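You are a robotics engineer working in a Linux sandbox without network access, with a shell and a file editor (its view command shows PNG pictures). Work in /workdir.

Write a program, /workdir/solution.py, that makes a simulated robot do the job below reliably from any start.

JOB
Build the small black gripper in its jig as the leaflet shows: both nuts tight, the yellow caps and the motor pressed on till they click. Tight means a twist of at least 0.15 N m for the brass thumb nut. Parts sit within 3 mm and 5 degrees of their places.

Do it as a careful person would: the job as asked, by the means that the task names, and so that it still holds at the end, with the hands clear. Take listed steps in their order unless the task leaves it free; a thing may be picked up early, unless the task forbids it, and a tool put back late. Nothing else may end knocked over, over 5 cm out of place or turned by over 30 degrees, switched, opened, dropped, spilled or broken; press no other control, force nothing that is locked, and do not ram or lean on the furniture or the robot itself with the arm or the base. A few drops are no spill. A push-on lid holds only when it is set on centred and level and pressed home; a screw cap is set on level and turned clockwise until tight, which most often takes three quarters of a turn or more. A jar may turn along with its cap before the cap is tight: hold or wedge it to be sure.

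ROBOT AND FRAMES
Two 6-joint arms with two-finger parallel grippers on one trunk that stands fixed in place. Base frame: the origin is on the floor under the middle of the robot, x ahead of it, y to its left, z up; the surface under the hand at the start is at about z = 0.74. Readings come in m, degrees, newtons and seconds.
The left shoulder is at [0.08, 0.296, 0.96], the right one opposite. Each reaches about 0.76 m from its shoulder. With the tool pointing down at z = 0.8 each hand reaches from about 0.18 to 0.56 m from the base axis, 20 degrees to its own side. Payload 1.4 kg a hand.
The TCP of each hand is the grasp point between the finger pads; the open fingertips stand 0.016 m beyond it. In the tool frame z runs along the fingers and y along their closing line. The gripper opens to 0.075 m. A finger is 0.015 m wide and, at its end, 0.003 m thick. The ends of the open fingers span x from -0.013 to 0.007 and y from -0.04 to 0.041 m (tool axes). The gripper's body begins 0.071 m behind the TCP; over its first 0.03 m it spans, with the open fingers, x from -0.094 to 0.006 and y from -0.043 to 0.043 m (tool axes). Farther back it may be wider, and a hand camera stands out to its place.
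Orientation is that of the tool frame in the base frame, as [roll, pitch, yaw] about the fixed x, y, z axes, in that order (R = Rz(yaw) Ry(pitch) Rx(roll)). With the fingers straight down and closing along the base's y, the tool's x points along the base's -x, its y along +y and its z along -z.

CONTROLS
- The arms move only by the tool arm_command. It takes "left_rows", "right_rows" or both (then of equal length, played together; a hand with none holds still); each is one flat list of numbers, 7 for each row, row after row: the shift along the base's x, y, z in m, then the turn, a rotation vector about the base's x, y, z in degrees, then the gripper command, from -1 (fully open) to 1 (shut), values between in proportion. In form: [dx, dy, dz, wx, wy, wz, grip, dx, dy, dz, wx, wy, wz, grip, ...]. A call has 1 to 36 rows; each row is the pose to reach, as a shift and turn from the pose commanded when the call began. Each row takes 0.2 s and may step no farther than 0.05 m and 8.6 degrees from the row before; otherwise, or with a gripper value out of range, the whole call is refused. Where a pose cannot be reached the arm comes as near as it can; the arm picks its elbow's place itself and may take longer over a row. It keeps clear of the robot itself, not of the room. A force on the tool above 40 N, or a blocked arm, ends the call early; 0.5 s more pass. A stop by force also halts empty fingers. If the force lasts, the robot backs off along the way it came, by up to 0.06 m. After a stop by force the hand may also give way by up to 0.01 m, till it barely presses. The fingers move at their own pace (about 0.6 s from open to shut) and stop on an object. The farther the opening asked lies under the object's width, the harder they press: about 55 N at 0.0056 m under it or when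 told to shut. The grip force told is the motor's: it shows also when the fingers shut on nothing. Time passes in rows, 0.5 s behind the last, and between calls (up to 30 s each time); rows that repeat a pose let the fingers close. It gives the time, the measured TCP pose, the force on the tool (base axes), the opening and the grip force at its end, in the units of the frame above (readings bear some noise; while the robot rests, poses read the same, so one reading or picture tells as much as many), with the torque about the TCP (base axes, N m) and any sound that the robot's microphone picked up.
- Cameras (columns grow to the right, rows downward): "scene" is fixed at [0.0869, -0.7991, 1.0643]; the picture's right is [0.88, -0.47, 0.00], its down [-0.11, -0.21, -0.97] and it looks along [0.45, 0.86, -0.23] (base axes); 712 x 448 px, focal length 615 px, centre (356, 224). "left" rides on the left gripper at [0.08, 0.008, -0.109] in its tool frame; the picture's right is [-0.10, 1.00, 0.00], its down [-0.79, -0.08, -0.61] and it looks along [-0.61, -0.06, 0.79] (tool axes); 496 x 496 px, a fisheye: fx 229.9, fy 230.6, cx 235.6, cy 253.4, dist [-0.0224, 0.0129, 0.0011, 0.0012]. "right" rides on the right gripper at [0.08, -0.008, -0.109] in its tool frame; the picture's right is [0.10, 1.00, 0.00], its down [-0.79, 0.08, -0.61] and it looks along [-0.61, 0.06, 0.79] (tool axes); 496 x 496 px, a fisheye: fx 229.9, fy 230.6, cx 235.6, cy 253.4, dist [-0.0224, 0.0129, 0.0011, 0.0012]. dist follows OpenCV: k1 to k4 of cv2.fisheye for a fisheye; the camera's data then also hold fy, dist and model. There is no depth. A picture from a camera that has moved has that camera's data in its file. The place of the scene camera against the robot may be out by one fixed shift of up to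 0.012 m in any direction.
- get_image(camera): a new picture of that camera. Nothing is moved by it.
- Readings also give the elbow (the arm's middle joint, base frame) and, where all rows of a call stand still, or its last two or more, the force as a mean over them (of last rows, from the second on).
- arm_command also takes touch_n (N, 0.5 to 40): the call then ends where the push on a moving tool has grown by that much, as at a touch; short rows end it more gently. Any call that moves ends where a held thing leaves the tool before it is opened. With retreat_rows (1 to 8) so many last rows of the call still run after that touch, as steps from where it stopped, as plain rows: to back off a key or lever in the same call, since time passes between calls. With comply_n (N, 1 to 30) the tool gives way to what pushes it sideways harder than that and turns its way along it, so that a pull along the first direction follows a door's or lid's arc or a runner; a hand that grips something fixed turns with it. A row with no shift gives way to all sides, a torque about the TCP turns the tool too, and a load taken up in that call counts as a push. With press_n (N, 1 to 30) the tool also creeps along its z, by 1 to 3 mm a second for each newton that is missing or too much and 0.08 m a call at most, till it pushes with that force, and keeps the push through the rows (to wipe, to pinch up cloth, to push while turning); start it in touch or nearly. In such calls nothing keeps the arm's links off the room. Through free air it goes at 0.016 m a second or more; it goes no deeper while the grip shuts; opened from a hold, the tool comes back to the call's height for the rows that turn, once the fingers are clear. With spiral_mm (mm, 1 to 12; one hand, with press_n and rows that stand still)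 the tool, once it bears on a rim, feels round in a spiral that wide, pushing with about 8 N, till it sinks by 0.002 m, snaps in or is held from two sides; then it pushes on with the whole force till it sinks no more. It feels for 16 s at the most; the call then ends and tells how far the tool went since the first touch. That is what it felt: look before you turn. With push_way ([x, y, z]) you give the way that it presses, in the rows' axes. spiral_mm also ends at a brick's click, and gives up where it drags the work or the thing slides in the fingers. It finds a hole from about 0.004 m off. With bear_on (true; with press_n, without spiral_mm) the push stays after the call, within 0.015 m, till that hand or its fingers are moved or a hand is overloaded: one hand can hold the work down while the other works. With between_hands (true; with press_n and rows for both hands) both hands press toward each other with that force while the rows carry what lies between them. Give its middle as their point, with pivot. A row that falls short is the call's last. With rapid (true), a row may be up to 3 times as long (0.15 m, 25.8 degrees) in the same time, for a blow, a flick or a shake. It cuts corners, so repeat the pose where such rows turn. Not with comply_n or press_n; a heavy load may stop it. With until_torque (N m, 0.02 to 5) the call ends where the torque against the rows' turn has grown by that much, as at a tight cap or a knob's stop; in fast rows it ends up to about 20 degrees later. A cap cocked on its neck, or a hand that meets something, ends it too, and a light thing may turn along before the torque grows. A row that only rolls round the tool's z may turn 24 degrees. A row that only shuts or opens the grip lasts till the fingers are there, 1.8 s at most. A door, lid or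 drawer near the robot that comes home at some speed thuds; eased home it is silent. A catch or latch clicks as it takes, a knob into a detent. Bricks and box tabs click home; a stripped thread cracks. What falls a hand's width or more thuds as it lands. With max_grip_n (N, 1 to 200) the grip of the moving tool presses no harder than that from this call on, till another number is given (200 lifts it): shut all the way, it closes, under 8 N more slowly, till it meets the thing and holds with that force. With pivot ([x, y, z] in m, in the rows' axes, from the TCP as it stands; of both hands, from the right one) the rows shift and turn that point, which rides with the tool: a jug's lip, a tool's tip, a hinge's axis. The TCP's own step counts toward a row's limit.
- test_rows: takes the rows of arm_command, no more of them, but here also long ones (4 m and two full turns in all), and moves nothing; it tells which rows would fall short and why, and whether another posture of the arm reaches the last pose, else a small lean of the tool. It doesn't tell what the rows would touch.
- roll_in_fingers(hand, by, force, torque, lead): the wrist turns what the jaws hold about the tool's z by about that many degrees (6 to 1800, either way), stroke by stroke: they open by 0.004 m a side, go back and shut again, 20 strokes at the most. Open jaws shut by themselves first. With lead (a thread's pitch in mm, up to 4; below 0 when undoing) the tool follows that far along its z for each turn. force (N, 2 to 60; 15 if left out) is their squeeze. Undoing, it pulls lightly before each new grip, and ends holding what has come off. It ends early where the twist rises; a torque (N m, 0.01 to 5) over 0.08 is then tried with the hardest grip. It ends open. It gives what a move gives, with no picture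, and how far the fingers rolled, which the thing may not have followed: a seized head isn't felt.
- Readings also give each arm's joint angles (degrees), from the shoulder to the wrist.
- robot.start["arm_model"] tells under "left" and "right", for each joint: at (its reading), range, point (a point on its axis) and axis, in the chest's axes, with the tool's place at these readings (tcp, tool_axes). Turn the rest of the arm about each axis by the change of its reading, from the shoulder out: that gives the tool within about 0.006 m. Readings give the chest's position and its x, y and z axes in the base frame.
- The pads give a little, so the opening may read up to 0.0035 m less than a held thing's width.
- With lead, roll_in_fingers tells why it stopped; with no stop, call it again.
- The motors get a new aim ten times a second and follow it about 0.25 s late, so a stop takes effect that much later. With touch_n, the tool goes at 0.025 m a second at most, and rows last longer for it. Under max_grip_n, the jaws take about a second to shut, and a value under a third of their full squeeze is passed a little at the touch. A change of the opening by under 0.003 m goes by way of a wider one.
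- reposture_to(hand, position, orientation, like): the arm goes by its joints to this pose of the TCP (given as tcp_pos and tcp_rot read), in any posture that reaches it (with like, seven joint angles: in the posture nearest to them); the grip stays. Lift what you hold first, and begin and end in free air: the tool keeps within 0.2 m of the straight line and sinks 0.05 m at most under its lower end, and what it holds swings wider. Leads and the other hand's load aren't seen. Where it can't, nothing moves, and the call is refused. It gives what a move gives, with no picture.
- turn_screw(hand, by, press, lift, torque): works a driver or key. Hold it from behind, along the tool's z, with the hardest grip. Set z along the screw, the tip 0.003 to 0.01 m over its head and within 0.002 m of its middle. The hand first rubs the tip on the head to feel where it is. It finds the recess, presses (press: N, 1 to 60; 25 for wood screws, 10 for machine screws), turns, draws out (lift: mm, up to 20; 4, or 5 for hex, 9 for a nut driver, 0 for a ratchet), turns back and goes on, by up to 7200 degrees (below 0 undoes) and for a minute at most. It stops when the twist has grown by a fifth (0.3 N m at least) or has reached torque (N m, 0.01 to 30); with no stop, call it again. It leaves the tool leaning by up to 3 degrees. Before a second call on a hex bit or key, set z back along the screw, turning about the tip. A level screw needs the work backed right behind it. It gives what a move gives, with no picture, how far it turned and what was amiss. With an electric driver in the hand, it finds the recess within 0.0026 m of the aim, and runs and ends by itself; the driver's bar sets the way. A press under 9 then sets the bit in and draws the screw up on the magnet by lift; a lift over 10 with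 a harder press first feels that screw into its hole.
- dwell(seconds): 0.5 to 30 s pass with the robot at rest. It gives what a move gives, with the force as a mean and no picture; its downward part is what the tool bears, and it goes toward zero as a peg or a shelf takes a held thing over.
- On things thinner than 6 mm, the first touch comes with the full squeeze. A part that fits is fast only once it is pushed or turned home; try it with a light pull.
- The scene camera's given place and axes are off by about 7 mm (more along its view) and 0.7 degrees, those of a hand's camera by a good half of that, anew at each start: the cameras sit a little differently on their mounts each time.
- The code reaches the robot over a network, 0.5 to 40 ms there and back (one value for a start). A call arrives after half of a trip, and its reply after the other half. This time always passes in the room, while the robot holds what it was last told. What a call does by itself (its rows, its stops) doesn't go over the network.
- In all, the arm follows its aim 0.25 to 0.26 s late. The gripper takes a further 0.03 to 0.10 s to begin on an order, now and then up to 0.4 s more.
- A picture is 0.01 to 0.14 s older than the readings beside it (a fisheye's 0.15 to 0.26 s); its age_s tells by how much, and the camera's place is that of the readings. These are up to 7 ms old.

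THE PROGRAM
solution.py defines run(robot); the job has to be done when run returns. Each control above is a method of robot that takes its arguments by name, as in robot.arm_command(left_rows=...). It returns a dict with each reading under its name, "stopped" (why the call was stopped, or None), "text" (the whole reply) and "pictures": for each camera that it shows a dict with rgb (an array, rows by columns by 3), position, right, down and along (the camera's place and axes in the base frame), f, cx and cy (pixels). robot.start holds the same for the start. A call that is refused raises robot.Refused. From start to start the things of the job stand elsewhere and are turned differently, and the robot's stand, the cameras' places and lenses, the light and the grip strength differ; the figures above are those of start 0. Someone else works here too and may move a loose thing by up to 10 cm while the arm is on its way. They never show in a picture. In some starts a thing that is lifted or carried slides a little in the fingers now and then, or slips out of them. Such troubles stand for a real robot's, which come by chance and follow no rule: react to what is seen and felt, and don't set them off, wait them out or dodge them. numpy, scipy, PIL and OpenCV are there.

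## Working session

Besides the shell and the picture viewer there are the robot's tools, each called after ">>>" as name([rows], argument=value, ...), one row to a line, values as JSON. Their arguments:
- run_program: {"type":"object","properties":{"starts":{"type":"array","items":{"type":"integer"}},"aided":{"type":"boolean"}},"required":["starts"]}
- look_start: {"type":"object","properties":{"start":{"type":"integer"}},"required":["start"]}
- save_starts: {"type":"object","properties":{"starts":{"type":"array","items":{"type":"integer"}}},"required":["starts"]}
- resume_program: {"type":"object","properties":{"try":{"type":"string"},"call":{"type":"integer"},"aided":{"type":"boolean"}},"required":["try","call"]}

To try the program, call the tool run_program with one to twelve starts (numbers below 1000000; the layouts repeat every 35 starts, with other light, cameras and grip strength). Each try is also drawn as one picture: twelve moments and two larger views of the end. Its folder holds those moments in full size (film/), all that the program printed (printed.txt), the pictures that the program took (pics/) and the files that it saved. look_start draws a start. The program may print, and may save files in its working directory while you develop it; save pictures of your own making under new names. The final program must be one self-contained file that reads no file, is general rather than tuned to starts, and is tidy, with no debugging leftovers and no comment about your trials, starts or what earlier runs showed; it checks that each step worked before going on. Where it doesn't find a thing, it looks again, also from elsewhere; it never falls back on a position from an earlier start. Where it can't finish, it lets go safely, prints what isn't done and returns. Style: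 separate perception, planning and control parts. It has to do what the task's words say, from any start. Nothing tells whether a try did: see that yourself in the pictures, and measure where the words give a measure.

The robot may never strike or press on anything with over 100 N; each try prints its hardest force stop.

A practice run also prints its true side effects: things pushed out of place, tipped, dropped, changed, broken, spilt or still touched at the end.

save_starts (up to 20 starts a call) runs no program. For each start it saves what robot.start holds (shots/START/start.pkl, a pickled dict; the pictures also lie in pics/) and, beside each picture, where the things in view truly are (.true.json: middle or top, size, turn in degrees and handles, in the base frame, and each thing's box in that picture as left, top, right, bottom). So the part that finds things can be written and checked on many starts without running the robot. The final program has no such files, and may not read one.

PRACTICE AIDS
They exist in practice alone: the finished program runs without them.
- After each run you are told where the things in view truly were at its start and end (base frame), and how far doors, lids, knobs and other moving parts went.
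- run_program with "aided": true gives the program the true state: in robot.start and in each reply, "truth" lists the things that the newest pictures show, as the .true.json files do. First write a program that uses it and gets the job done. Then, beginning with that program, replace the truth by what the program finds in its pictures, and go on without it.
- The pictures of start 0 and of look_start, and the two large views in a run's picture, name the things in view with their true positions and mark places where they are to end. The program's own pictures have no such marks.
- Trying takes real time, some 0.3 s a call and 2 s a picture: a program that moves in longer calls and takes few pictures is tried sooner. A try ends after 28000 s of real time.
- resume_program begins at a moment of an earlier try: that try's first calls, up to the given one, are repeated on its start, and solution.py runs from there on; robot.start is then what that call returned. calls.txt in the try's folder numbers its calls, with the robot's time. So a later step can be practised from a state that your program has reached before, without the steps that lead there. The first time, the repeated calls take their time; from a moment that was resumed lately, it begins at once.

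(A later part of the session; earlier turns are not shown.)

```bash
cd /workdir && cat src/d_vision.py src/f_detect.py src/g_bench.py
```

```text
# ======================================================================================
# Perception: fitting the models to the pictures
# ======================================================================================


def sample(image, pixels):
    """The image's values at sub-pixel places, given as an array of shape (rows, columns, 2)."""
    return cv2.remap(image, pixels.astype(np.float32), None, cv2.INTER_LINEAR)


class View:
    """One picture of a hand's camera, with the fisheye's model and the state of the arm."""

    FIELD = 246.0
    USEFUL_ROWS = 400

    def __init__(self, picture, arm, joints, trend, opening):
        self.rgb = np.asarray(picture["rgb"])
        self.focal = np.array([picture["f"], picture["fy"]])
        self.centre = np.array([picture["cx"], picture["cy"]])
        self.distortion = np.r_[np.asarray(picture["dist"])[::-1], 1.0]
        self.gain = 140.0 / max(np.percentile(self.rgb[20:230:2, 100:380:2, 1], 75), 70)
        self.arm, self.joints, self.trend, self.opening = arm, joints, trend, opening
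        self.camera = self.reckoned_camera()

    def reckoned_camera(self, errors=None):
        return self.arm.tool(self.joints, self.trend, errors) @ self.arm.mount(errors)

    def own_hand(self, margin=1.5 * MM):
        """The hand that carries the camera, as a blocker."""
        return hand_hulls(round(self.opening / MM), margin), inverse(self.arm.mount())

    def pixels_of(self, points):
        return self.project(apply(inverse(self.camera), points))

    def free_pixels(self):
        """A mask of the pixels that show the room rather than the hand or the lens's rim."""
        grid = np.dstack(np.meshgrid(*[np.arange(1.5, len(self.rgb), 4)] * 2))
        hand, mount = hand_hulls(round(self.opening / MM), 4 * MM), self.arm.mount()
        hidden = hand.hides(apply(mount, self.rays(grid.reshape(-1, 2))), mount[:3, 3]).reshape(grid.shape[:2])
        return cv2.resize((self.shows(grid) & ~hidden).astype(np.uint8), self.rgb.shape[:2])

    def project(self, points):
        """Pixels of points that are given in the camera's frame."""
        off_axis = length(points[..., :2]) + 1e-12
        angle = np.arctan2(off_axis, points[..., 2])
        scale = angle * np.polyval(self.distortion, angle ** 2) / off_axis
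        return self.centre + self.focal * scale[..., None] * points[..., :2]

    def rays(self, pixels):
        plane = (np.asarray(pixels, float) - self.centre) / self.focal
        angle = bent = length(plane)
        for _ in range(4):
            angle = bent / np.polyval(self.distortion, angle ** 2)
        return np.concatenate([unit(plane) * np.sin(angle)[..., None], np.cos(angle)[..., None]], -1)

    def shows(self, pixels):
        inside = (pixels > 4).all(-1) & (pixels < (self.rgb.shape[1] - 5, self.USEFUL_ROWS - 5)).all(-1)
        return inside & (length(pixels - self.centre) < self.FIELD)

    def edge_strength(self, pixels, normals, materials, blur):
        """How well the picture at pixels (edges x trials x 2) looks like each edge."""
        across, down = gradients(self, blur)
        normals = normals.astype(np.float32)[:, None]
        fall = -(sample(across, pixels) * normals[..., :1] + sample(down, pixels) * normals[..., 1:])
        colours = np.array(list(EDGE_COLOURS.values()), np.float32)[materials]
        strength = np.einsum("nkc,nc->nk", fall, colours)
        metal = materials == METAL
        if metal.any():
            red, green, blue = np.moveaxis(fall[metal], -1, 0)
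            strength[metal] = np.hypot(0.5 * red + 0.5 * green, 2.0 * blue - 1.4 * red)
        return np.maximum(strength, 0)


@functools.lru_cache(maxsize=7)
def gradients(view, blur):
    smooth = cv2.GaussianBlur(view.rgb[:view.USEFUL_ROWS].astype(np.float32), (0, 0), blur)
    scale = view.gain * np.hypot(blur, 0.9) / 8
    return [cv2.Sobel(smooth, -1, *order, scale=scale) for order in ((1, 0), (0, 1))]


class Sighting:
    """The edges of one thing in one view. pose_of(x) is the thing's pose in the camera's frame."""

    def __init__(self, view, shape, pose_of, blockers=(), unknowns=slice(None)):
        self.view, self.shape, self.pose_of = view, shape, pose_of
        self.blockers, self.unknowns = blockers, unknowns
        self.support, self.count = 0.0, 0

    def choose_edges(self, x):
        """Keeps the edges that are in sight; blockers are (thing, pose in the camera's frame)."""
        seen = self.pose_of(x)
        edges = self.shape.edges_from(inverse(seen)[:3, 3])
        edges = edges[self.view.shows(self.view.project(apply(seen, edges.points)))]
        for blocker, place in self.blockers:
            into = inverse(place)
            edges = edges[~blocker.hides(apply(into @ seen, edges.points), into[:3, 3])]
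        self.edges, self.count = edges, len(edges)
        self.pixels = self.project(x)
        along = self.view.project(apply(seen, edges.points + MM * edges.tangents)) - self.pixels
        outward = self.view.project(apply(seen, edges.points + MM * edges.outward)) - self.pixels
        normals = unit(along[:, ::-1] * (1, -1))
        self.normals = normals * np.where(np.sum(normals * outward, 1) < 0, -1, 1)[:, None]
        self.share = np.clip(length(along) / 2, 0.05, 1.0)

    def project(self, x):
        return self.view.project(apply(self.pose_of(x), self.edges.points))

    def slopes(self, x, scales):
        """How far each edge point moves in the picture for one unit of each unknown."""
        slopes = np.zeros(self.pixels.shape + (len(x),))
        slopes[..., self.unknowns] = np.stack([self.project(x + 1e-3 * step) - self.pixels
                                               for step in np.diag(scales)[self.unknowns]], -1) * 1e3
        return slopes

    def find_candidates(self, reach):
        """The three strongest edges of the picture along each edge point's normal."""
        offsets = np.arange(-reach, reach + 0.1, 0.5)
        places = self.pixels[:, None] + offsets[:, None] * self.normals[:, None]
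        profile = self.view.edge_strength(places, self.normals, self.edges.materials, 0.6)
        before, at, after = profile[:, :-4], profile[:, 2:-2], profile[:, 4:]
        peaks = np.where((at >= profile[:, 1:-3]) & (at > profile[:, 3:-1]), at, 0)
        exact = offsets[2:-2] + np.clip(0.5 * (after - before) / np.maximum(2 * at - before - after, 1e-3), -0.6, 0.6)
        best = np.argsort(-peaks, 1)[:, :3]
        self.found = np.take_along_axis(exact, best, 1)
        self.quality = clearness(np.take_along_axis(peaks, best, 1))

    def pull(self, moved, width):
        """For edge points moved so far: the way left to the picture's edge, and its weight."""
        gaps = self.found - moved[:, None]
        liking = self.quality * np.exp(-0.5 * (gaps / width) ** 2)
        total = liking.sum(1) + 1e-9
        self.support = np.average(liking.max(1), weights=self.share)
        weights = self.share * self.quality[np.arange(len(gaps)), liking.argmax(1)]
        return (liking * gaps).sum(1) / total, weights * total / (total + 0.15)


def clearness(strength):
    return strength ** 2 / (strength ** 2 + 5.0 ** 2)


def mean_support(sightings):
    return np.average([sighting.support for sighting in sightings], weights=[sighting.count + 1e-6 for sighting in sightings])


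def align(sightings, spread, start=None, reaches=(6, 3)):
    """Finds the unknowns x for which the models' edges lie on the pictures' edges.

    spread tells how far from zero each unknown is expected. Returns x and the information
    matrix that the pictures give about it.
    """
    spread = np.asarray(spread, float)
    x = np.zeros(len(spread)) if start is None else np.array(start, float)
    information = np.zeros((len(x), len(x)))
    for reach in reaches:
        for sighting in sightings:
            sighting.choose_edges(x)
        used = [sighting for sighting in sightings if sighting.count >= 6]
        slopes = [np.einsum("nck,nc->nk", sighting.slopes(x, spread), sighting.normals) for sighting in used]
        for sighting in used:
            sighting.find_candidates(reach + 1)
        step = np.zeros(len(x))
        for width in np.geomspace(reach / 2.5, max(0.7, reach / 6), 8):
            information, gradient = np.zeros_like(information), -(x / spread + step)
            for sighting, slope in zip(used, slopes):
                gaps, weights = sighting.pull(slope @ step, width)
                weighted = slope.T * weights / width ** 2
                information += weighted @ slope
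                gradient += weighted @ gaps
            step += np.linalg.solve(information + np.eye(len(x)), gradient)
        x += step * spread
    return x, information / np.outer(spread, spread)


def sweep(sightings, start, steps, blur=1.2, most=130, penalties=0.0):
    """Tries all the given steps from start. Returns the best unknowns and their score."""
    scores, total = np.zeros(len(steps)), 1e-9
    for sighting in sightings:
        sighting.choose_edges(start)
        if sighting.count < 6:
            continue
        some = np.random.default_rng(0).permutation(sighting.count)[:most]
        slopes = sighting.slopes(start, np.full(len(start), 0.01))[some] * 100
        for batch in (slice(first, first + 4000) for first in range(0, len(steps), 4000)):
            places = sighting.pixels[some, None] + np.swapaxes(slopes @ steps[batch].T, 1, 2)
            strength = sighting.view.edge_strength(places, sighting.normals[some], sighting.edges.materials[some], blur)
            scores[batch] += sighting.share[some] @ (strength / (strength + 8.0))
        total += sighting.share[some].sum()
    best = np.argmax(scores / total - penalties)
    return start + steps[best], scores[best] / total


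def lattice(*axes):
    """All combinations of steps; each axis is (half range, pitch), or None to stay."""
    ranges = [[0.0] if axis is None else axis[1] * np.arange(-round(axis[0] / axis[1]), round(axis[0] / axis[1]) + 1)
              for axis in axes]
    return np.array(list(itertools.product(*ranges)))


# ======================================================================================
# Perception: finding the loose parts on the table
# ======================================================================================

# Colours against the table's, as logarithms: brightness, red over green, blue over green.
# Each range has the lowest and the highest values that count in full; brass may glint.
TONES = {
    "black": [((-2.5, -0.35, 0.05), (-0.55, -0.03, 0.5))],
    "steel": [((-0.3, -0.3, 0.16), (0.9, -0.09, 0.5))],
    "brass": [((-0.6, -0.12, -0.35), (0.6, 0.12, -0.125)), ((0.25, -0.15, -0.2), (0.8, -0.05, -0.03))],
    "white": [((0.0, -0.3, 0.15), (0.9, -0.09, 0.5))],
    "yellow": [((-0.3, -0.12, -1.8), (0.6, 0.1, -0.42))],
    "red": [((-2.0, 0.3, -0.05), (-0.3, 1.5, 0.5))],
    "blue": [((-1.2, -1.2, 0.55), (0.1, -0.33, 1.5))],
}
WHOLE_TABLE = Grid((0.16, -0.7), (0.86, 0.7), 2 * MM)
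TONE_SOFTNESS = np.array([0.22, 0.08, 0.09], np.float32)


class TopView:
    """Several views laid flat on the table, in colours that are relative to the table's own."""

    def __init__(self, views, grid, height=5 * MM):
        self.views, self.grid = views, grid
        points = grid.points(height)
        tones, weights = np.zeros(grid.shape + (3,), np.float32), np.zeros(grid.shape, np.float32)
        for view in views:
            pixels = view.pixels_of(points)
            rays = view.camera[:3, 3] - points
            weight = sample(view.free_pixels(), pixels) * (rays[..., 2] / np.sum(rays ** 2, -1)) ** 8
            tones += weight[..., None] * sample(table_tones(view), pixels)
            weights += weight
        self.tones = tones / np.maximum(weights, 1)[..., None]

    def evidence(self, tone):
        gaps = [(np.maximum(low - self.tones, self.tones - high) / TONE_SOFTNESS).max(-1) for low, high in np.float32(TONES[tone])]
        return np.clip(1 - np.min(gaps, 0), 0, 1)

    def candidates(self, kind, most):
        """The poses where the kind's outline best matches its colour, as (match, pose)."""
        evidence, peaks = self.evidence(kind.tone), []
        for yaw, pattern in outline_patterns(kind, self.grid.cell):
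            match = cv2.filter2D(evidence, -1, pattern, borderType=cv2.BORDER_CONSTANT)
            tops = (match > 0.25) & (match == cv2.dilate(match, np.ones((9, 9))))
            peaks += [(value, *place, yaw) for value, place in zip(match[tops], self.grid.places[tops])]
        chosen = []
        for value, x, y, yaw in sorted(peaks, reverse=True):
            if len(chosen) < most and not any(np.hypot(x - other[1], y - other[2]) < 15 * MM
                                              and abs(wrapped(yaw - other[3], kind.period or 1)) < 50 * DEG for other in chosen):
                chosen.append((value, x, y, yaw))
        return [(value, flat_pose(x, y, TABLE, yaw) @ pose(-kind.shape.middle * (1, 1, 0))) for value, x, y, yaw in chosen]


@functools.lru_cache(maxsize=3)
def table_tones(view):
    """The picture in tones that are zero on the bare table."""
    red, green, blue = np.moveaxis(np.log(view.rgb + np.float32(12)), -1, 0)
    tones = np.dstack([green, red - green, blue - green])
    coarse = cv2.resize(tones, None, fx=0.25, fy=0.25, interpolation=cv2.INTER_AREA)
    wood = (view.free_pixels()[2::4, 2::4] > 0) & (coarse[..., 1] - coarse[..., 2] > 0.36)
    table = np.zeros_like(coarse) + np.median(coarse[wood] if wood.any() else coarse.reshape(-1, 3), 0)
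    for tolerance in ((0.5, 0.07, 0.09), (0.25, 0.05, 0.06)):
        wood = (length((coarse - table) / tolerance) < 1).astype(np.float32)
        share = cv2.GaussianBlur(wood, (0, 0), 6)[..., None] + 0.02
        table += cv2.GaussianBlur((coarse - table) * wood[..., None], (0, 0), 6) / share
    return tones - cv2.resize(table, tones.shape[:2])


@functools.lru_cache(maxsize=None)
def outline_patterns(kind, cell):
    """Weights that are positive on the part as seen from above and negative around it, for each turn."""
    reach = cell * np.ceil((kind.shape.radius + 7 * MM) / cell)
    patch = Grid((-reach, -reach), (reach + cell / 2, reach + cell / 2), cell)
    patterns = []
    for yaw in np.linspace(0, kind.period, max(1, round(kind.period * kind.shape.radius / (6 * MM))), endpoint=False):
        inside = kind.shape.height_at(patch.points(0) @ rot_z(yaw) + kind.shape.middle) > 0
        gap = ndimage.distance_transform_edt(~inside) * cell
        around = (gap > 2.5 * MM) & (gap < 7 * MM)
        patterns.append((yaw, np.float32(inside / inside.sum() - around / around.sum())))
    return patterns


def nearest_views(views, point, most):
    def sees(view):
        hand, place = view.own_hand(4 * MM)
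        into = inverse(view.camera @ place)
        return view.shows(view.pixels_of(point)) and not hand.hides(apply(into, [point]), apply(into, view.camera[:3, 3]))[0]

    return sorted(filter(sees, views), key=lambda view: length(view.camera[:3, 3] - point))[:most]


def fit_upright(kind, guess, views, span=5 * MM, depth=2 * MM, scatter=1.0):
    """The pose of an upright part near the guess, and how well its edges are borne out."""
    def sighting(view, i):
        return Sighting(view, kind.shape, lambda x: inverse(view.camera) @ nudged(guess, np.r_[x[:3] + x[i:i + 3], 0, 0, x[3]]),
                        [view.own_hand()])

    sightings = [sighting(view, 4 + 3 * i) for i, view in enumerate(views)]
    turn = min(kind.period / 2, 0.8 * span / kind.shape.radius)
    steps = lattice((span, span / 4), (span, span / 4), None, (turn, turn / 3) if turn else None)
    start, _ = sweep(sightings, np.zeros(4 + 3 * len(views)), np.pad(steps, ((0, 0), (0, 3 * len(views)))))
    x, _ = align(sightings, [span, span, depth, turn + 1e-6] + [scatter * ARM_SCATTER[0]] * 3 * len(views), start, (4, 3))
    return nudged(guess, np.r_[x[:3], 0, 0, x[3]]), mean_support(sightings)


def fit_either_way(kind, guess, views, **options):
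    """As fit_upright, but an idler link is also tried end for end, for only its pin tells the ends apart."""
    guesses = [guess, guess @ flat_pose(*2 * kind.shape.middle[:2], 0, np.pi)] if kind is IDLER else [guess]
    return max((fit_upright(kind, guess, views, **options) for guess in guesses), key=lambda fit: fit[1])


def find_parts(views, grid, wanted, taken):
    """Finds upright parts. wanted maps kinds to their number, and taken lists things that are known."""
    flat, found = TopView(views, grid), []
    for kind, count in wanted.items():
        top_view = flat if kind.shown_at < 15 * MM else TopView(views, grid, kind.shown_at)
        for match, guess in top_view.candidates(kind, 2 * count + 3 if kind.period > np.pi else count + 3):
            closest = nearest_views(views, apply(guess, kind.shape.middle), 3)
            if closest and not any(thing.overlaps(Thing(kind, guess)) for thing in taken):
                place, support = fit_either_way(kind, guess, closest, scatter=2.0)
                found.append(Thing(kind, place, match * support))
    chosen = []
    for part in sorted(found, key=lambda part: -part.score):
        if part.score > 0.15 and sum(other.kind is part.kind for other in chosen) < wanted[part.kind] \
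                and not any(other.overlaps(part) for other in chosen):
            chosen.append(part)
    return chosen


def find_again(part, view, taken, depth):
    """A part on the table as one close view shows it, scored by its edges. It may have been moved."""
    place, support = fit_either_way(part.kind, part.place, [view], depth=depth)
    if support < 0.55:
        for rival in find_parts([view], Grid.around(part.middle, 0.16), {part.kind: 1}, taken):
            rival_place, rival_support = fit_upright(part.kind, rival.place, [view], depth=depth)
            if rival_support > max(support + 0.1, 0.45):
                place, support = rival_place, rival_support
    return Thing(part.kind, place, support)


def bare_table(view, points):
    """For each point: 1 if the view shows bare table behind it, -1 if something else, 0 if nothing."""
    tones = table_tones(view)
    other = length(np.dstack([tones[..., 0] + 0.1, tones[..., 1:]]) / (0.6, 0.08, 0.09)) > 1
    other = cv2.dilate(cv2.medianBlur(other.astype(np.uint8), 3), np.ones((3, 3)))
    verdicts = view.free_pixels() * (1 - 2 * other.astype(np.float32))
    return np.array([sample(verdicts, view.pixels_of(layer)) for layer in points]).round().astype(np.int8)


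def survey_surroundings(views, grid, things):
    """Where the table is, and the heights of all on it that is not among the things.

    Space is free where some view shows bare table through it. Thin shiny things escape that
    test, so the middle of every broad patch counts as tall. A leaflet is a ramp.
    """
    layers = [grid.points(level) for level in np.arange(0, 0.1, 0.01)]
    free, solid = np.zeros((2, len(layers)) + grid.shape, bool)
    for view in views:
        verdicts = bare_table(view, layers)
        free, solid = free | (verdicts > 0), solid | (verdicts < 0)
    beyond_front = np.maximum.accumulate(free[0].mean(1) > 0.3)
    within_left = np.maximum.accumulate(free[0].mean(0)[::-1] > 0.3)[::-1]
    table = ndimage.binary_erosion(np.outer(beyond_front, within_left), iterations=3, border_value=1)
    known = np.zeros(grid.shape, bool)
    for thing in things:
        known[grid.cells(apply(thing.place, thing.kind.shape.sole))] = True
    unknown = table & solid[0] & ~free[0] & ~ndimage.binary_dilation(known, iterations=2)
    unknown = ndimage.binary_opening(ndimage.binary_closing(unknown), np.ones((2, 2)))
    heights = np.logical_and.accumulate(~free, 0).sum(0) * 0.01 * unknown
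    broad = ndimage.distance_transform_edt(unknown) * grid.cell > 0.021
    heights[ndimage.binary_dilation(broad) | (heights > 0.095)] = 0.2
    blobs, count = ndimage.label(unknown)
    for blob in (blobs == number for number in range(1, count + 1)):
        if blob.sum() * grid.cell ** 2 > 0.02:
            ramp = (np.cumsum(blob, 0) - 1) * grid.cell / np.tan(LEAFLET_LEAN)
            heights[blob] = ndimage.maximum_filter1d(ramp, 9, 1)[blob] + 3 * MM
    return table, heights


# ======================================================================================
# Perception: the work in the jig, and the part in the hand
# ======================================================================================

UNITS = np.r_[[MM] * 3, [DEG] * 3]
CAMERA_SPREAD = np.array([1.5, 1.5, 1.5, 0.3, 0.3, 0.3]) * UNITS


class Freedom:
    """How far a thing may be from where it is thought: six spreads about a pivot's axes."""

    def __init__(self, thing, spread, pivot=None):
        self.thing, self.spread = thing, np.asarray(spread)
        self.pivot = pose(thing.middle) if pivot is None else pivot
        self.from_pivot = inverse(self.pivot) @ thing.place

    def place(self, step):
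        return self.pivot @ nudged(np.eye(4), step) @ self.from_pivot

    def trials(self):
        """Steps that cover the likely poses, on those axes that move the thing's edges noticeably."""
        pitches = MM / np.r_[1, 1, 1, [length(apply(self.from_pivot, self.thing.kind.shape.points)).max()] * 3]
        return lattice(*[(2.5 * spread, max(pitch, spread / 3)) if spread > 0.8 * pitch else None
                         for spread, pitch in zip(self.spread, pitches)])


def play_of(part):
    """The freedom that a part keeps in its seat; a finger swings a little about its two pins."""
    if part.kind in (LEFT_FINGER, RIGHT_FINGER):
        return Freedom(part, np.array([0.25, 0.25, 0.01, 0.01, 0.01, 1.6]) * UNITS, part.place @ pose((0, 12 * MM, 0)))
    return Freedom(part, np.array([0.5, 0.5, 0.01, 0.01, 0.01, 0.8]) * UNITS)


def blockers_in(view, things):
    return [view.own_hand()] + [(thing.kind.shape, inverse(view.camera) @ thing.place) for thing in things]


def fit_thing(view, freedom, others=()):
    """The thing as the view shows it, scored by its edges. The others may hide some of it."""
    into, trials = inverse(view.camera), freedom.trials()
    sighting = Sighting(view, freedom.thing.kind.shape, lambda x: into @ freedom.place(x), blockers_in(view, others))
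    start, _ = sweep([sighting], np.zeros(6), trials, penalties=0.004 * length(trials / freedom.spread) ** 2)
    x, _ = align([sighting], freedom.spread, start, (4, 3))
    DEBUG(fit=(view, [sighting], x))
    return Thing(freedom.thing.kind, freedom.place(x), sighting.support)


def fit_seated(view, kind, seat, others):
    """A part that has been let go at its seat. Returns it as seen, and whether it sits right."""
    snug, free = (fit_thing(view, Freedom(Thing(kind, seat), np.array(spread) * UNITS, seat), others)
                  for spread in ([0.4, 0.4, 0.7, 0.5, 0.5, 1.5], [2, 2, 1.5, 0.5, 0.5, 5 if kind.period else 0.01]))
    turned = abs(wrapped(yaw_of(free.place) - yaw_of(seat), kind.period or 1e-3)) > 4 * DEG and free.score > snug.score - 0.02
    return free, snug.score > max(0.28, free.score - 0.12) and not turned


def fit_work(view, jig, bases, others):
    """Corrects the view's camera against the jig. Returns the bases, fitted within their play."""
    freedoms = [play_of(base) for base in bases]
    things, camera = {jig, *bases, *others}, view.camera

    def sighting(i, thing):
        def pose_of(x):
            return inverse(nudged(camera, x[:6])) @ (freedoms[i - 1].place(x[6 * i:6 * i + 6]) if i else jig.place)

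        return Sighting(view, thing.kind.shape, pose_of, blockers_in(view, things - {thing}), np.unique(np.r_[:6, 6 * i:6 * i + 6]))

    sightings = [sighting(i, thing) for i, thing in enumerate([jig] + bases)]
    spread = np.concatenate([CAMERA_SPREAD] + [freedom.spread for freedom in freedoms])
    x, _ = align(sightings[:1], spread, None, (6,))
    x, _ = align(sightings, spread, x, (6, 4, 3))
    DEBUG(fit=(view, sightings, x))
    view.camera = nudged(camera, x[:6])
    return [Thing(base.kind, view.camera @ seen.pose_of(x), seen.support) for base, seen in zip(bases, sightings[1:])]
```

```bash
cd /workdir && cat src/h_terrain.py src/i_grasps.py src/j_routes.py src/m_rig.py
```

```text
# ======================================================================================
# Planning: what stands in a hand's way
# ======================================================================================

FINGER_TIP = np.array([(FINGER_FRONT, 0, 16 * MM), (-4 * MM, 0, 16 * MM)])
PAD_POINT = np.array([1.5 * MM, 0, 12 * MM])


@functools.lru_cache(maxsize=None)
def hand_points(opening_mm):
    """Points on the fingers, and with some room to spare on the gripper's body and its camera."""
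    points = []
    for z in np.array([16, 14, 12, 9, 6, 2, -2, -7, -12, -19, -27, -37, -48]) * MM:
        back, inner, outer = (np.interp(-z, -FINGER_SECTIONS[:, 0], FINGER_SECTIONS[:, i]) for i in (1, 2, 3))
        across = [side * (opening_mm * MM / 2 + y) for side in (-1, 1) for y in (inner, outer)]
        points += itertools.product(np.linspace(back, FINGER_FRONT, min(8, int(2 + (FINGER_FRONT - back) / (5 * MM)))), across, [z])
    points += itertools.product(np.linspace(-0.1, 0.014, 5), np.linspace(-0.068, 0.068, 9), [-0.05])
    points += itertools.product((-0.1, 0.014), np.linspace(-0.068, 0.068, 9), [-0.072, -0.095])
    points += itertools.product((-0.085, -0.044, -0.003), (-0.04, 0, 0.04), np.linspace(-0.25, -0.12, 6))
    points += itertools.product((0.04, 0.062, 0.08, 0.098), (-0.026, 0, 0.026), (-0.125, -0.097))
    return np.array(points, np.float32)


class Terrain:
    """The heights of all that is on the table in millimetres, widened by several margins."""

    GRID = Grid((0.1, -0.8), (0.95, 0.8), MM)
    COARSE = Grid((0.102, -0.798), (0.95, 0.8), 5 * MM)
    MARGINS = (1, 3, 5)

    def __init__(self, surroundings, things):
        heights = np.clip(surroundings / MM, 0, 255).astype(np.uint8)
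        self.heights = cv2.resize(heights, self.GRID.shape[::-1], interpolation=cv2.INTER_NEAREST)
        x, y = self.GRID.axes
        self.heights[np.ix_(x < PEDESTAL_FRONT, abs(y) < PEDESTAL_SIDE)] = PEDESTAL_HEIGHT / MM
        for thing in things:
            points = apply(thing.place, thing.kind.shape.roof)
            np.maximum.at(self.heights, self.GRID.cells(points), np.clip((points[:, 2] - TABLE) / MM, 1, 255).astype(np.uint8))
        self.layers = [cv2.dilate(self.heights, cv2.getStructuringElement(cv2.MORPH_ELLIPSE, (2 * margin + 1,) * 2))
                       for margin in self.MARGINS]

    def clearance(self, tools, points):
        """For each pose of the tool, how many of the margins its points keep; 0 is a collision."""
        places = points @ np.float32(np.swapaxes(tools[:, :3, :3], 1, 2)) + np.float32(tools[:, None, :3, 3])
        cells, heights = self.GRID.cells(places), np.maximum((places[..., 2] - TABLE) / MM, 0) + 0.5
        return sum((layer[cells] <= heights).all(1).astype(int) for layer in self.layers)

    def level_under(self, kind, place):
        """The height at which a part would come to rest if it were lowered from the place."""
        return TABLE + self.heights[self.GRID.cells(apply(place, kind.shape.sole))].max() * MM

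    def room(self, table):
        """For each coarse cell, how far it is to the next thing or to the table's edge."""
        taken = cv2.dilate(self.heights, np.ones((5, 5)))[2::5, 2::5] > 0
        return ndimage.distance_transform_edt(table & ~taken) * self.COARSE.cell


def limb_points(arm, tool):
    """A rough cloud of points on the hand and the forearm."""
    swing, shoulder, elbow, wrist, *_ = arm.backward(tool)
    upper = arm.base + rot_z(swing) @ (SHOULDER_OUT + UPPER_ARM * np.sin(shoulder), 0, UPPER_ARM * np.cos(shoulder))
    lower = apply(tool, -FLANGE)
    middle = lower - rot_z(swing) @ rot_y(shoulder + elbow + wrist) @ (0, 0, WRIST)
    spine = np.vstack([np.linspace(upper, middle, 7), lower, apply(tool, (-0.044, 0, -0.13))])
    return np.vstack([apply(tool, hand_points(70)[::3]), (spine[:, None] + 0.045 * np.r_[np.eye(3), -np.eye(3)]).reshape(-1, 3)])


# ======================================================================================
# Planning: the leaflet's steps, and grasps that take a part to its seat
# ======================================================================================


class Step:
    """A part's seat in the jig (mm, degrees), and how far it goes down over its pins.

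    The anchors are what it has to meet, each as the label of an earlier step and a point.
    """

    def __init__(self, label, kind, at, level, yaw, depth, anchors):
        self.label, self.kind, self.depth = label, kind, depth * MM
        self.seat = flat_pose(*np.multiply(at, MM), level * MM, yaw * DEG)
        self.anchors = [(base, np.r_[point, level] * MM) for base, point in anchors]


def leaflet_steps():
    sides = {"left": np.array([-1, 1]), "right": np.array([1, 1])}
    knuckle, joint = GEAR_PIN + LINK_ARM, IDLER_PIN + LINK_ARM
    steps = [Step("body", BODY, (0, 0), 0, 0, 5, [("jig", (0, 0))])]
    for name, kinds, at in (("gear link", (BRASS_LINK, STEEL_LINK), GEAR_PIN), ("idler link", (IDLER, IDLER), IDLER_PIN)):
        steps += [Step(f"{side} {name}", kind, at * flip, 8, 90 + (LINK_ANGLE - 90) * flip[0], 12.5,
                       [("body", at * flip)] * 9 + [("jig", (at + LINK_ARM) * flip)])
                  for (side, flip), kind in zip(sides.items(), kinds)]
    steps += [Step("sensor", SENSOR, SENSOR_SEAT, 8, 0, 6, [("body", SENSOR_SEAT)]),
              Step("pinion", PINION, PINION_PIN, 8, 0, 7, [("body", PINION_PIN)])]
    steps += [Step(f"{side} finger", kind, knuckle * flip, 16.3, 0, 15.5,
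                   [(f"{side} gear link", knuckle * flip), (f"{side} idler link", joint * flip)])
              for (side, flip), kind in zip(sides.items(), (LEFT_FINGER, RIGHT_FINGER))]
    steps += [Step(f"{side} {name} cap", CAP, at * flip, 24.5, 0, 7.3, [(f"{side} {name} link", at * flip)])
              for side, flip in sides.items() for name, at in (("idler", joint), ("gear", knuckle))]
    steps += [Step(f"{side} pad", PAD, (knuckle + FINGER_TAB) * flip, 23.3, 0, 18, [(f"{side} finger", (knuckle + FINGER_TAB) * flip)])
              for side, flip in sides.items()]
    steps += [Step("cover", COVER, (0, 0), 17, 0, 17, [("body", STUD * flip) for flip in sides.values()])]
    steps += [Step(f"{side} nut", NUT, STUD * flip, 29, 0, 6, [("body", STUD * flip)]) for side, flip in sides.items()]
    return {step.label: step for step in steps + [Step("motor", MOTOR, PINION_PIN, 17.8, 0, 12, [("body", PINION_PIN)])]}


STEPS = leaflet_steps()


def seat_on(step, jig, bases):
    """The step's seat, moved along with the parts that it rests on."""
    drawn = np.array([point for _, point in step.anchors])
    found = np.array([apply(inverse(jig.place) @ bases[base].place @ inverse(STEPS[base].seat), point) if base in bases else point
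                      for base, point in step.anchors])
    found[:, 2] = drawn[:, 2]
    turn = np.angle(complex(*(found[-1] - found[0])[:2]) * complex(*(drawn[-1] - drawn[0])[:2]).conjugate() + 1e-12)
    return jig.place @ pose(found.mean(0), rot_z(turn)) @ pose(-drawn.mean(0)) @ step.seat


def flats(at, heading, width, level=0, cost=0.0):
    """Holds on two parallel faces: place (mm), heading (degrees), width, finger tips' level, cost."""
    return [(at, heading + turn, width, level, cost) for turn in (0, 180)]


def all_round(at, width, level, cost=0.0, pitch=20, first=0):
    return [(at, heading, width, level, cost) for heading in np.arange(first, first + 360, pitch)]


def mirrored_holds(holds):
    return [((-x, y), 180 - heading, *rest) for (x, y), heading, *rest in holds]


WING_HOLDS = flats((28, -14), 0, 54) + flats((-28, -14), 0, 54)
PIN_HOLDS = all_round((42, 0), 5.8, 10.5, 1.6)
GEAR_LINK_HOLDS = flats((29, 0), 0, 13, 2.5, 0.3) + all_round((0, 0), 34.5, 0, 0, 22.5, 5.75) + PIN_HOLDS
FINGER_HOLDS = (flats((-4.2, 12), 109.1, 14.8) + flats((-18.1, 38), 125, 14, cost=0.4)
                + flats(FINGER_TAB, 90, 6, 11, 1.2) + flats(FINGER_TAB, 0, 22, 11, 1.5))
HOLDS = {
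    BODY: WING_HOLDS + flats((0, -53), 90, 29, 6) + flats((0, 22), 90, 34, cost=0.4),
    BRASS_LINK: GEAR_LINK_HOLDS,
    STEEL_LINK: GEAR_LINK_HOLDS,
    IDLER: flats((15, 0), 0, 13) + flats((22, 0), 0, 13, 2.5, 0.3) + flats((3, 0), 0, 13, cost=3) + PIN_HOLDS,
    SENSOR: [((0, 0), 0, 14, 0, 0), ((0, 0), 90, 24, 0, 0)],
    PINION: [((0, 0), heading, 8, 10.5, 0) for heading in (0, 18)],
    LEFT_FINGER: mirrored_holds(FINGER_HOLDS),
    RIGHT_FINGER: FINGER_HOLDS,
    CAP: [((0, 0), 0, 13.6, 2, 0)],
    PAD: [((0, 0), 90, 15, 2, 0), ((0, 0), 0, 30, 2, 0.1), ((0, -8), 90, 15, 2, 3)],
    COVER: WING_HOLDS + flats((0, 22), 90, 34, cost=0.4) + flats((44, -14), 0, 54, cost=1.5) + flats((-44, -14), 0, 54, cost=1.5),
    NUT: [((0, 0), 0, 23.5, 3, 0)],
    MOTOR: [((0, 0), 0, 26.6, 22, 0)],
}
TILTS = np.array([-40, -30, -20, -10, 0, 10, 17, 24, 30, 35, 40, 45, 50]) * DEG
FAR_TILTS = np.array([52, 54, 55.5, 57, 60, 63]) * DEG
FLATTEST_TILT = 54 * DEG
CAMERA_LEVER = 0.163
HOVER = 0.05
STROKE_STEP = 7 * DEG
LAST_DROP = 0.5 * MM

# How much wider than a part the fingers open: to take it from the table, to take it from
# among other things, to let it go, and to turn freely round a nut.
ROOMY, CRAMPED, RELEASE, NUT_SPARE = 14 * MM, 7 * MM, 6 * MM, 12 * MM


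class Grasp:
    """A hand, and its tool's pose in the part's frame.

    A grasp that comes askew to the faces turns the part as it shuts, by an uncertain angle.
    One that leans beyond the flattest tilt has to hold the part higher up, or the hand's camera
    meets the table. Such awkward grasps only fetch a part from where no other reaches it.
    """

    def __init__(self, hand, hold, tilt, skew):
        at, heading, width, level, cost = hold
        self.hand, self.tilt, self.width = hand, tilt, width * MM
        self.level = max(level * MM, (tilt - FLATTEST_TILT) * CAMERA_LEVER)
        self.awkward = skew != 0 or tilt > TILTS[-1]
        self.round = width in (5.8, 8, 34.5)
        self.span = self.width + 0.5 * MM * abs(skew)
        self.cost = cost + 0.6 * ((tilt - 8 * DEG) / (40 * DEG)) ** 2 + max(tilt / DEG - 50, 0) + 0.15 * abs(skew)
        turn = tool_rotation((heading + skew) * DEG, tilt)
        pad = turn @ PAD_POINT
        lowest = (FINGER_TIP @ turn.T)[:, 2].min()
        self.tool = pose(np.r_[np.multiply(at, MM) - pad[:2], self.level - lowest], turn)

    def opening(self, spare):
        return min(self.span + spare, FULL_OPENING)

    def suits(self, shape):
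        """Whether enough of the part lies between the fingers, and the hand keeps clear of the rest."""
        between = apply(self.tool, PAD_POINT + np.linspace(-0.5, 0.5, 9)[:, None] * (0, self.width, 0))
        points = apply(self.tool, hand_points(round(self.opening(2 * MM) / MM)))
        clear = shape.height_at(points) <= np.maximum(points[:, 2], 0) + 0.5 * MM
        return clear.all() and shape.height_at(between).max() > self.level + 4 * MM


@functools.lru_cache(maxsize=None)
def grasps_of(kind, awkward=False):
    tilts, skews = (np.r_[TILTS, FAR_TILTS], (0, -10, 10, -25, 25, -40, 40)) if awkward else (TILTS, (0,))
    grasps = (Grasp(*choice) for choice in itertools.product(HANDS, HOLDS[kind], tilts, skews))
    return [grasp for grasp in grasps if grasp.awkward == awkward and grasp.suits(kind.shape)]


def alike(kind, place):
    """All poses in which a part of the kind looks the same as at the place."""
    return [place @ flat_pose(0, 0, 0, yaw) for yaw in np.arange(0, 2 * np.pi - 1e-6, kind.period or 20 * DEG)]


def grasp_costs(arms, terrain, grasps, places, spare):
    """The cost of each grasp (columns) on the part at each place (rows); infinite if impossible."""
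    tools = np.array(places)[:, None] @ np.array([grasp.tool for grasp in grasps])
    costs = np.full(tools.shape[:2], np.inf)
    for hand, opening in {(grasp.hand, grasp.opening(spare)) for grasp in grasps}:
        group = np.flatnonzero([(grasp.hand, grasp.opening(spare)) == (hand, opening) for grasp in grasps])
        leeway = np.minimum(arms[hand].leeway(tools[:, group]), arms[hand].leeway(pose(HOVER * UP) @ tools[:, group]))
        rows, columns = np.nonzero(leeway > 3 * DEG)
        clearance = terrain.clearance(tools[rows, group[columns]], hand_points(round(opening / MM)))
        costs[rows, group[columns]] = (np.array([np.inf, 1.0, 0.3, 0.0])[clearance]
                                       + np.maximum(1 - leeway[rows, columns] / (25 * DEG), 0) ** 2)
    return costs + [grasp.cost for grasp in grasps]


def resting_spots(terrain, table, part):
    """Free spots across the table where the part can be put down to be taken anew."""
    room, places = terrain.room(table), terrain.COARSE.places
    need, spots = part.kind.shape.radius + 8 * MM, []
    for wish in ((0.33, 0.0), (0.38, 0.17), (0.38, -0.17), (0.4, 0.33), (0.4, -0.33)):
        liking = np.where(room > need, np.minimum(room - need, 0.025) - 0.25 * length(places - wish), -np.inf)
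        if liking.max() > -0.04:
            spots.append(places.reshape(-1, 2)[liking.argmax()])
    return spots


class Transfer:
    """One carry: the part, the grasp, the part's poses before and after, and the cost of the whole way."""

    def __init__(self, part, grasp, source, goal, final, cost):
        self.part, self.grasp, self.source, self.goal, self.final, self.cost = part, grasp, source, goal, final, cost


def plan_transfer(arms, terrain, table, part, seat, failed=()):
    """The first carry on the best way to the seat, by way of the table if need be. It shuns the failed grasps."""
    kind, grasps = part.kind, grasps_of(part.kind)
    stops = [alike(kind, raised(part.place, LAST_DROP)), alike(kind, raised(seat, LAST_DROP))]
    spares = (ROOMY if part.on_table else CRAMPED, RELEASE)
    if grasp_costs(arms, terrain, grasps, stops[0], spares[0]).min() > 4:
        awkward = grasps_of(kind, True)
        grasps = grasps + list(itertools.compress(awkward, np.isfinite(grasp_costs(arms, terrain, awkward, stops[0], spares[0]).min(0))))
    penalties = [1.5 * failed.count(grasp) for grasp in grasps]
    tables = [grasp_costs(arms, terrain, grasps, places, spare) for places, spare in zip(stops, spares)]
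    tables[1] = 2 * tables[1] + [np.inf if grasp.awkward else 2 * (grasp.tilt > 42 * DEG) for grasp in grasps]
    if not part.on_table or (tables[0].min(0) + tables[1].min(0)).min() > tables[0].min() + tables[1].min() + 1:
        for spot in resting_spots(terrain, table, part):
            for yaw in np.arange(0, kind.period or 1e-6, 30 * DEG):
                stops.append(alike(kind, flat_pose(*spot, TABLE, yaw) @ pose(-kind.shape.middle * (1, 1, 0))))
                tables.append(grasp_costs(arms, terrain, grasps, stops[-1], ROOMY))
    costs = np.array([table.min(0) for table in tables])
    carries = np.array([(row + costs + penalties).min(1) for row in costs]) + 1
    np.fill_diagonal(carries, np.inf)
    if not part.on_table:
        carries[0, 1] = np.inf
    to_go = np.where(np.arange(len(stops)) == 1, 0, np.inf)
    for _ in range(3):
        to_go = np.minimum(to_go, (carries + to_go).min(1))
    stop = (carries[0] + to_go).argmin()
    chosen = (costs[0] + costs[stop] + penalties).argmin()
    source, goal = (stops[i][tables[i][:, chosen].argmin()] for i in (0, stop))
    return Transfer(part, grasps[chosen], raised(source, -LAST_DROP), raised(goal, -LAST_DROP * (stop == 1)), stop == 1,
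                    carries[0, stop] + to_go[stop])


def free_strokes(arms, terrain, grasp, seat):
    """The unbroken clockwise runs of poses through which the grasp can turn a nut at the seat."""
    places = np.array([flat_pose(*seat[:3, 3], yaw) for yaw in np.arange(30, -31, -1) * STROKE_STEP])
    runs, count = ndimage.label(grasp_costs(arms, terrain, [grasp], places, NUT_SPARE)[:, 0] < grasp.cost + 0.4)
    return [places[runs == number] for number in range(1, count + 1)]


def plan_stroke(arms, terrain, seat):
    """The best grasp for running a nut down at the seat, and the nut's poses in one stroke."""
    choices = [(grasp, places[max(0, len(places) // 2 - 13):][:27])
               for grasp in grasps_of(NUT) for places in free_strokes(arms, terrain, grasp, seat)]
    return max(choices, key=lambda choice: len(choice[1]) - 6 * choice[0].cost, default=(None, []))


# ======================================================================================
# Planning: routes and viewpoints
# ======================================================================================


def rest_pose(arm):
    return arm.station(20 * DEG * OUTWARD[arm.hand], 0.27, 0.215, 12 * DEG)


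def survey_poses(arms, variant):
    """Stations from which the two hands, side by side, see the whole table; each variant has others."""
    swing, inward = ((0, 0), (-17, 0.02), (17, 0.02))[variant % 3]
    stations = [(0.27, 40, 12), (0.27, 0, 12), (0.27, -40, 12), (0.46, -30, 20), (0.48, 0, 22), (0.46, 30, 20)]
    return [{hand: arm.station((bearing + swing) * DEG, reach + inward * np.sign(0.4 - reach), 0.215, tilt * DEG)
             for hand, arm in arms.items()} for reach, bearing, tilt in stations]


def search_poses(arm, point):
    """Two stations from which a hand sees the table round the point."""
    reach = np.clip(length(point[:2] - arm.base[:2]) - 0.02, 0.27, 0.56)
    tilt, height = np.interp(reach, (0.48, 0.56), (20, 32)), np.interp(reach, (0.48, 0.56), (0.18, 0.15))
    return [arm.station(arm.bearing(point) + swing * DEG, reach, height, tilt * DEG) for swing in (-15, 15)]


def calibration_poses(arm, jig):
    """Views of the jig from nearby, with the wrist turned in various ways."""
    side, poses = OUTWARD[arm.hand], []
    offsets = lattice((0.135, 0.03), (0.21, 0.03), (0.02, 0.02)) + (-0.06, 0, 0.12)
    for turn, tilt, roll in ((0, 35, 0), (-45, 22, 15), (-60, 15, -15), (0, 10, 0), (60, 15, 15), (45, 22, -15)):
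        rotation = tool_rotation(arm.bearing(jig.middle) + turn * DEG * side, tilt * DEG, roll * DEG * side)
        tools = np.array([pose(jig.place[:3, 3] + offset, rotation) for offset in offsets])
        tools = tools[arm.leeway(tools) > 4 * DEG]
        if len(tools):
            rays = np.array([apply(inverse(tool @ arm.mount()), jig.middle) for tool in tools])
            poses.append(tools[np.argmin(length(unit(rays) - (0, -0.5, 0.86)) + 2 * length(rays))])
    return poses


def plan_route(arm, terrain, start, goal, points, other_limb):
    """Waypoints on which the points that ride with the tool pass clear of everything, or None."""
    def drawn_back(tool, back, up, aside=0):
        return pose(up * UP - rot_z(arm.bearing(tool[:3, 3])) @ (back, aside, 0)) @ tool

    def gap(tool):
        return other_limb.query(limb_points(arm, tool), distance_upper_bound=0.1)[0].min()

    def clear(corners, margins):
        if arm.leeway(np.array(corners[1:])).min() < 1.5 * DEG:
            return False
        joints = arm.joints_for(np.array(corners))
        path = np.vstack([np.linspace(a, b, int(abs(b - a).max() / DEG) + 2) for a, b in zip(joints, joints[1:])])
        tools = np.array([arm.tool(angles) for angles in path])
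        from_ends = np.minimum(*(abs(path - joints[end]).max(1) for end in (0, -1)))
        sunk = tools.copy()
        sunk[:, 2, 3] -= np.minimum(from_ends * 0.1, 12 * MM)
        return (terrain.clearance(sunk, points) >= np.minimum(from_ends // (1.5 * DEG), margins)).all() \
            and all(gap(tool) > least_gap for tool in tools[::4])

    least_gap = min(0.03, 0.8 * gap(start))
    detours = [(0, 0), (0, 0.03), (0.03, 0.06), (0.08, 0.02), (0.08, 0.09), (0.15, 0.15), (0.03, 0.06, 0.07), (0.03, 0.06, -0.07)]
    vias = [[drawn_back(tool, *detour) for tool, detour in zip((start, goal), pair) if any(detour)]
            for pair in sorted(itertools.product(detours, repeat=2), key=lambda pair: np.abs(np.concatenate(pair)).sum())]
    return next((via + [goal] for margins in (3, 1) for via in vias + [[rest_pose(arm)]] if clear([start, *via, goal], margins)), None)


# ======================================================================================
# Control: moving the arms
# ======================================================================================


class Setback(Exception):
    """A step did not work out this time."""


class Lost(Setback):
    """A part is not where it was thought to be."""


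class Moved(Setback):
    """A part has been found elsewhere, so that the plan for it no longer holds."""


class GivenUp(Exception):
    """The job cannot be finished."""


def within_reach(joints):
    if not np.isfinite(joints).all():
        raise Setback("a pose is out of reach")
    return joints


class Rig:
    """The robot's two arms, driven in true poses."""

    ROW_SHIFT, ROW_TURN = 0.04, 7.5 * DEG
    FRICTION = np.array([0.13, 0.42, 0.17, 0.14, 0.17, 0.18]) * DEG
    JITTER = np.array([0.12, 0.6, 1.5, 1.5, 0.5, 0.5]) * DEG

    def __init__(self, robot):
        self.robot, self.reading = robot, robot.start
        self.arms = {hand: Arm(hand, robot.start["chest position"]) for hand in HANDS}
        self.aim = {hand: self._read_pose(hand) for hand in HANDS}
        self.joints = {hand: self.arms[hand].backward(self.aim[hand]) for hand in HANDS}
        self.trend = {hand: np.zeros(6) for hand in HANDS}
        self.grip = {hand: FULL_OPENING for hand in HANDS}
        self.lag = {hand: np.zeros(6) for hand in HANDS}
        self.heard = []

    def _read_pose(self, hand):
        turn = Rotation.from_euler("xyz", self.reading[hand + "_tcp_rot"], degrees=True)
        return pose(self.reading[hand + "_tcp_pos"], turn.as_matrix())

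    def tool(self, hand):
        return self.arms[hand].tool(self.joints[hand], self.trend[hand])

    def opening(self, hand):
        return self.reading[hand + "_gripper_width"]

    def twist(self, hand, point):
        """The torque on the tool about the vertical through the point."""
        lever = self.tool(hand)[:3, 3] - point
        return self.reading[hand + "_moment"][2] + np.cross(lever, self.reading[hand + "_wrist_force"])[2]

    def has_heard(self, sound):
        return any(sound in line for line in self.heard)

    def look(self, hand):
        picture = self.robot.get_image(camera=hand)["pictures"][hand]
        return View(picture, self.arms[hand], self.joints[hand], self.trend[hand], self.opening(hand))

    def play(self, routes):
        """Sends routes of motor angles, one row each. Returns False if the robot cut them short."""
        count = max(len(route) for route in routes.values())
        for first in range(0, count, 36):
            rows, aims = {}, {}
            for hand, route in routes.items():
                poses = [self.arms[hand].forward(route[min(i, len(route) - 1)]) for i in range(first, min(first + 36, count))]
                steps = np.array([difference(aim, self.aim[hand]) for aim in poses]) / (1, 1, 1, DEG, DEG, DEG)
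                grips = np.full(len(poses), 1 - 2 * self.grip[hand] / FULL_OPENING)
                rows[hand + "_rows"], aims[hand] = np.c_[steps.round(7), grips].ravel().tolist(), poses[-1]
            try:
                self.reading = self.robot.arm_command(**rows)
            except self.robot.Refused as refusal:
                raise Setback("the robot refused a move") from refusal
            for hand, arm in self.arms.items():
                joints = arm.backward(self._read_pose(hand))
                self.trend[hand] = np.clip(self.trend[hand] + (joints - self.joints[hand]) / (0.25 * DEG), -1, 1)
                self.joints[hand] = joints
            self.heard += [line for line in self.reading["text"].splitlines() if line.startswith("heard")]
            if self.reading["stopped"] or "out of reach" in self.reading["text"]:
                self.aim.update({hand: self._read_pose(hand) for hand in routes})
                if "left the tool" in self.reading["text"]:
                    raise Lost("the part slipped out of the fingers")
                return False
            self.aim.update(aims)
        return True

    def paced(self, hand, waypoints, speed=1.0):
        """Rows that run through the motor angles from the present aim, easing in and out."""
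        arm = self.arms[hand]
        corners = within_reach([arm.backward(self.aim[hand]), *waypoints])
        path = np.vstack([np.linspace(start, end, int(abs(end - start).max() / (3 * DEG)) + 2)[:-1]
                          for start, end in zip(corners, corners[1:])] + [corners[-1]])
        poses = [arm.forward(joints) for joints in path]
        steps = np.array([difference(after, before) for before, after in zip(poses, poses[1:])])
        times = np.maximum(length(steps[:, :3]) / self.ROW_SHIFT, length(steps[:, 3:]) / self.ROW_TURN) / speed
        times = np.r_[0, np.cumsum(times + 1e-9)]
        rates = np.r_[0.5, np.ones(max(0, int(np.ceil(times[-1] - 1.3)))), 0.6, 0.2] if times[-1] > 0.4 else np.ones(1)
        moments = np.cumsum(rates) / rates.sum() * times[-1]
        return np.stack([np.interp(moments, times, angles) for angles in path.T], 1)

    def follow(self, waypoints, speed=1.0, rest=1):
        """Moves each hand through its true poses and lets it come to rest."""
        routes = {hand: self.paced(hand, self.arms[hand].joints_for(np.array(poses)), speed)
                  for hand, poses in waypoints.items()}
        if not self.play({hand: np.vstack([route] + [route[-1]] * rest) for hand, route in routes.items()}):
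            raise Setback("a move was cut short")

    def aim_for(self, hand, goals):
        """The motor angles to ask for, given the joints' friction and how they lately lagged."""
        joints = self.arms[hand].joints_for(goals) + self.trend[hand] * self.arms[hand].errors[17:]
        return within_reach(joints) + self.lag[hand] + self.FRICTION * np.tanh((joints - self.joints[hand]) / self.JITTER)

    def ease(self, hand, goal, speed, learn=0.0):
        """A fine move to a true pose. Returns the step that is left; learn tells how much to note it."""
        if self.play({hand: self.paced(hand, [self.aim_for(hand, goal)], speed)}):
            wanted, reached = self.arms[hand].joints_for(np.array([goal, self.tool(hand)]))
            self.lag[hand] += learn * np.nan_to_num((wanted - reached) / max(1, abs(wanted - reached).max() / (2 * DEG)))
        return difference(goal, self.tool(hand))

    def settle(self, hand, goal):
        """Creeps up on a true pose against the joints' friction."""
        for _ in range(4):
            error = self.ease(hand, goal, 0.08, 0.5)
            if abs(error[2]) < 0.8 * MM and length(error[:2]) < 2 * MM:
                break

    def relax(self, hand):
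        """Takes the strain out of the arm, leaving it where it is."""
        self.play({hand: self.paced(hand, [self.joints[hand]], 0.4)})

    def set_grip(self, hand, opening):
        """Opens or shuts the fingers, with the arm at ease where it is."""
        self.grip[hand] = opening
        self.play({hand: [self.joints[hand]] * 4})
```

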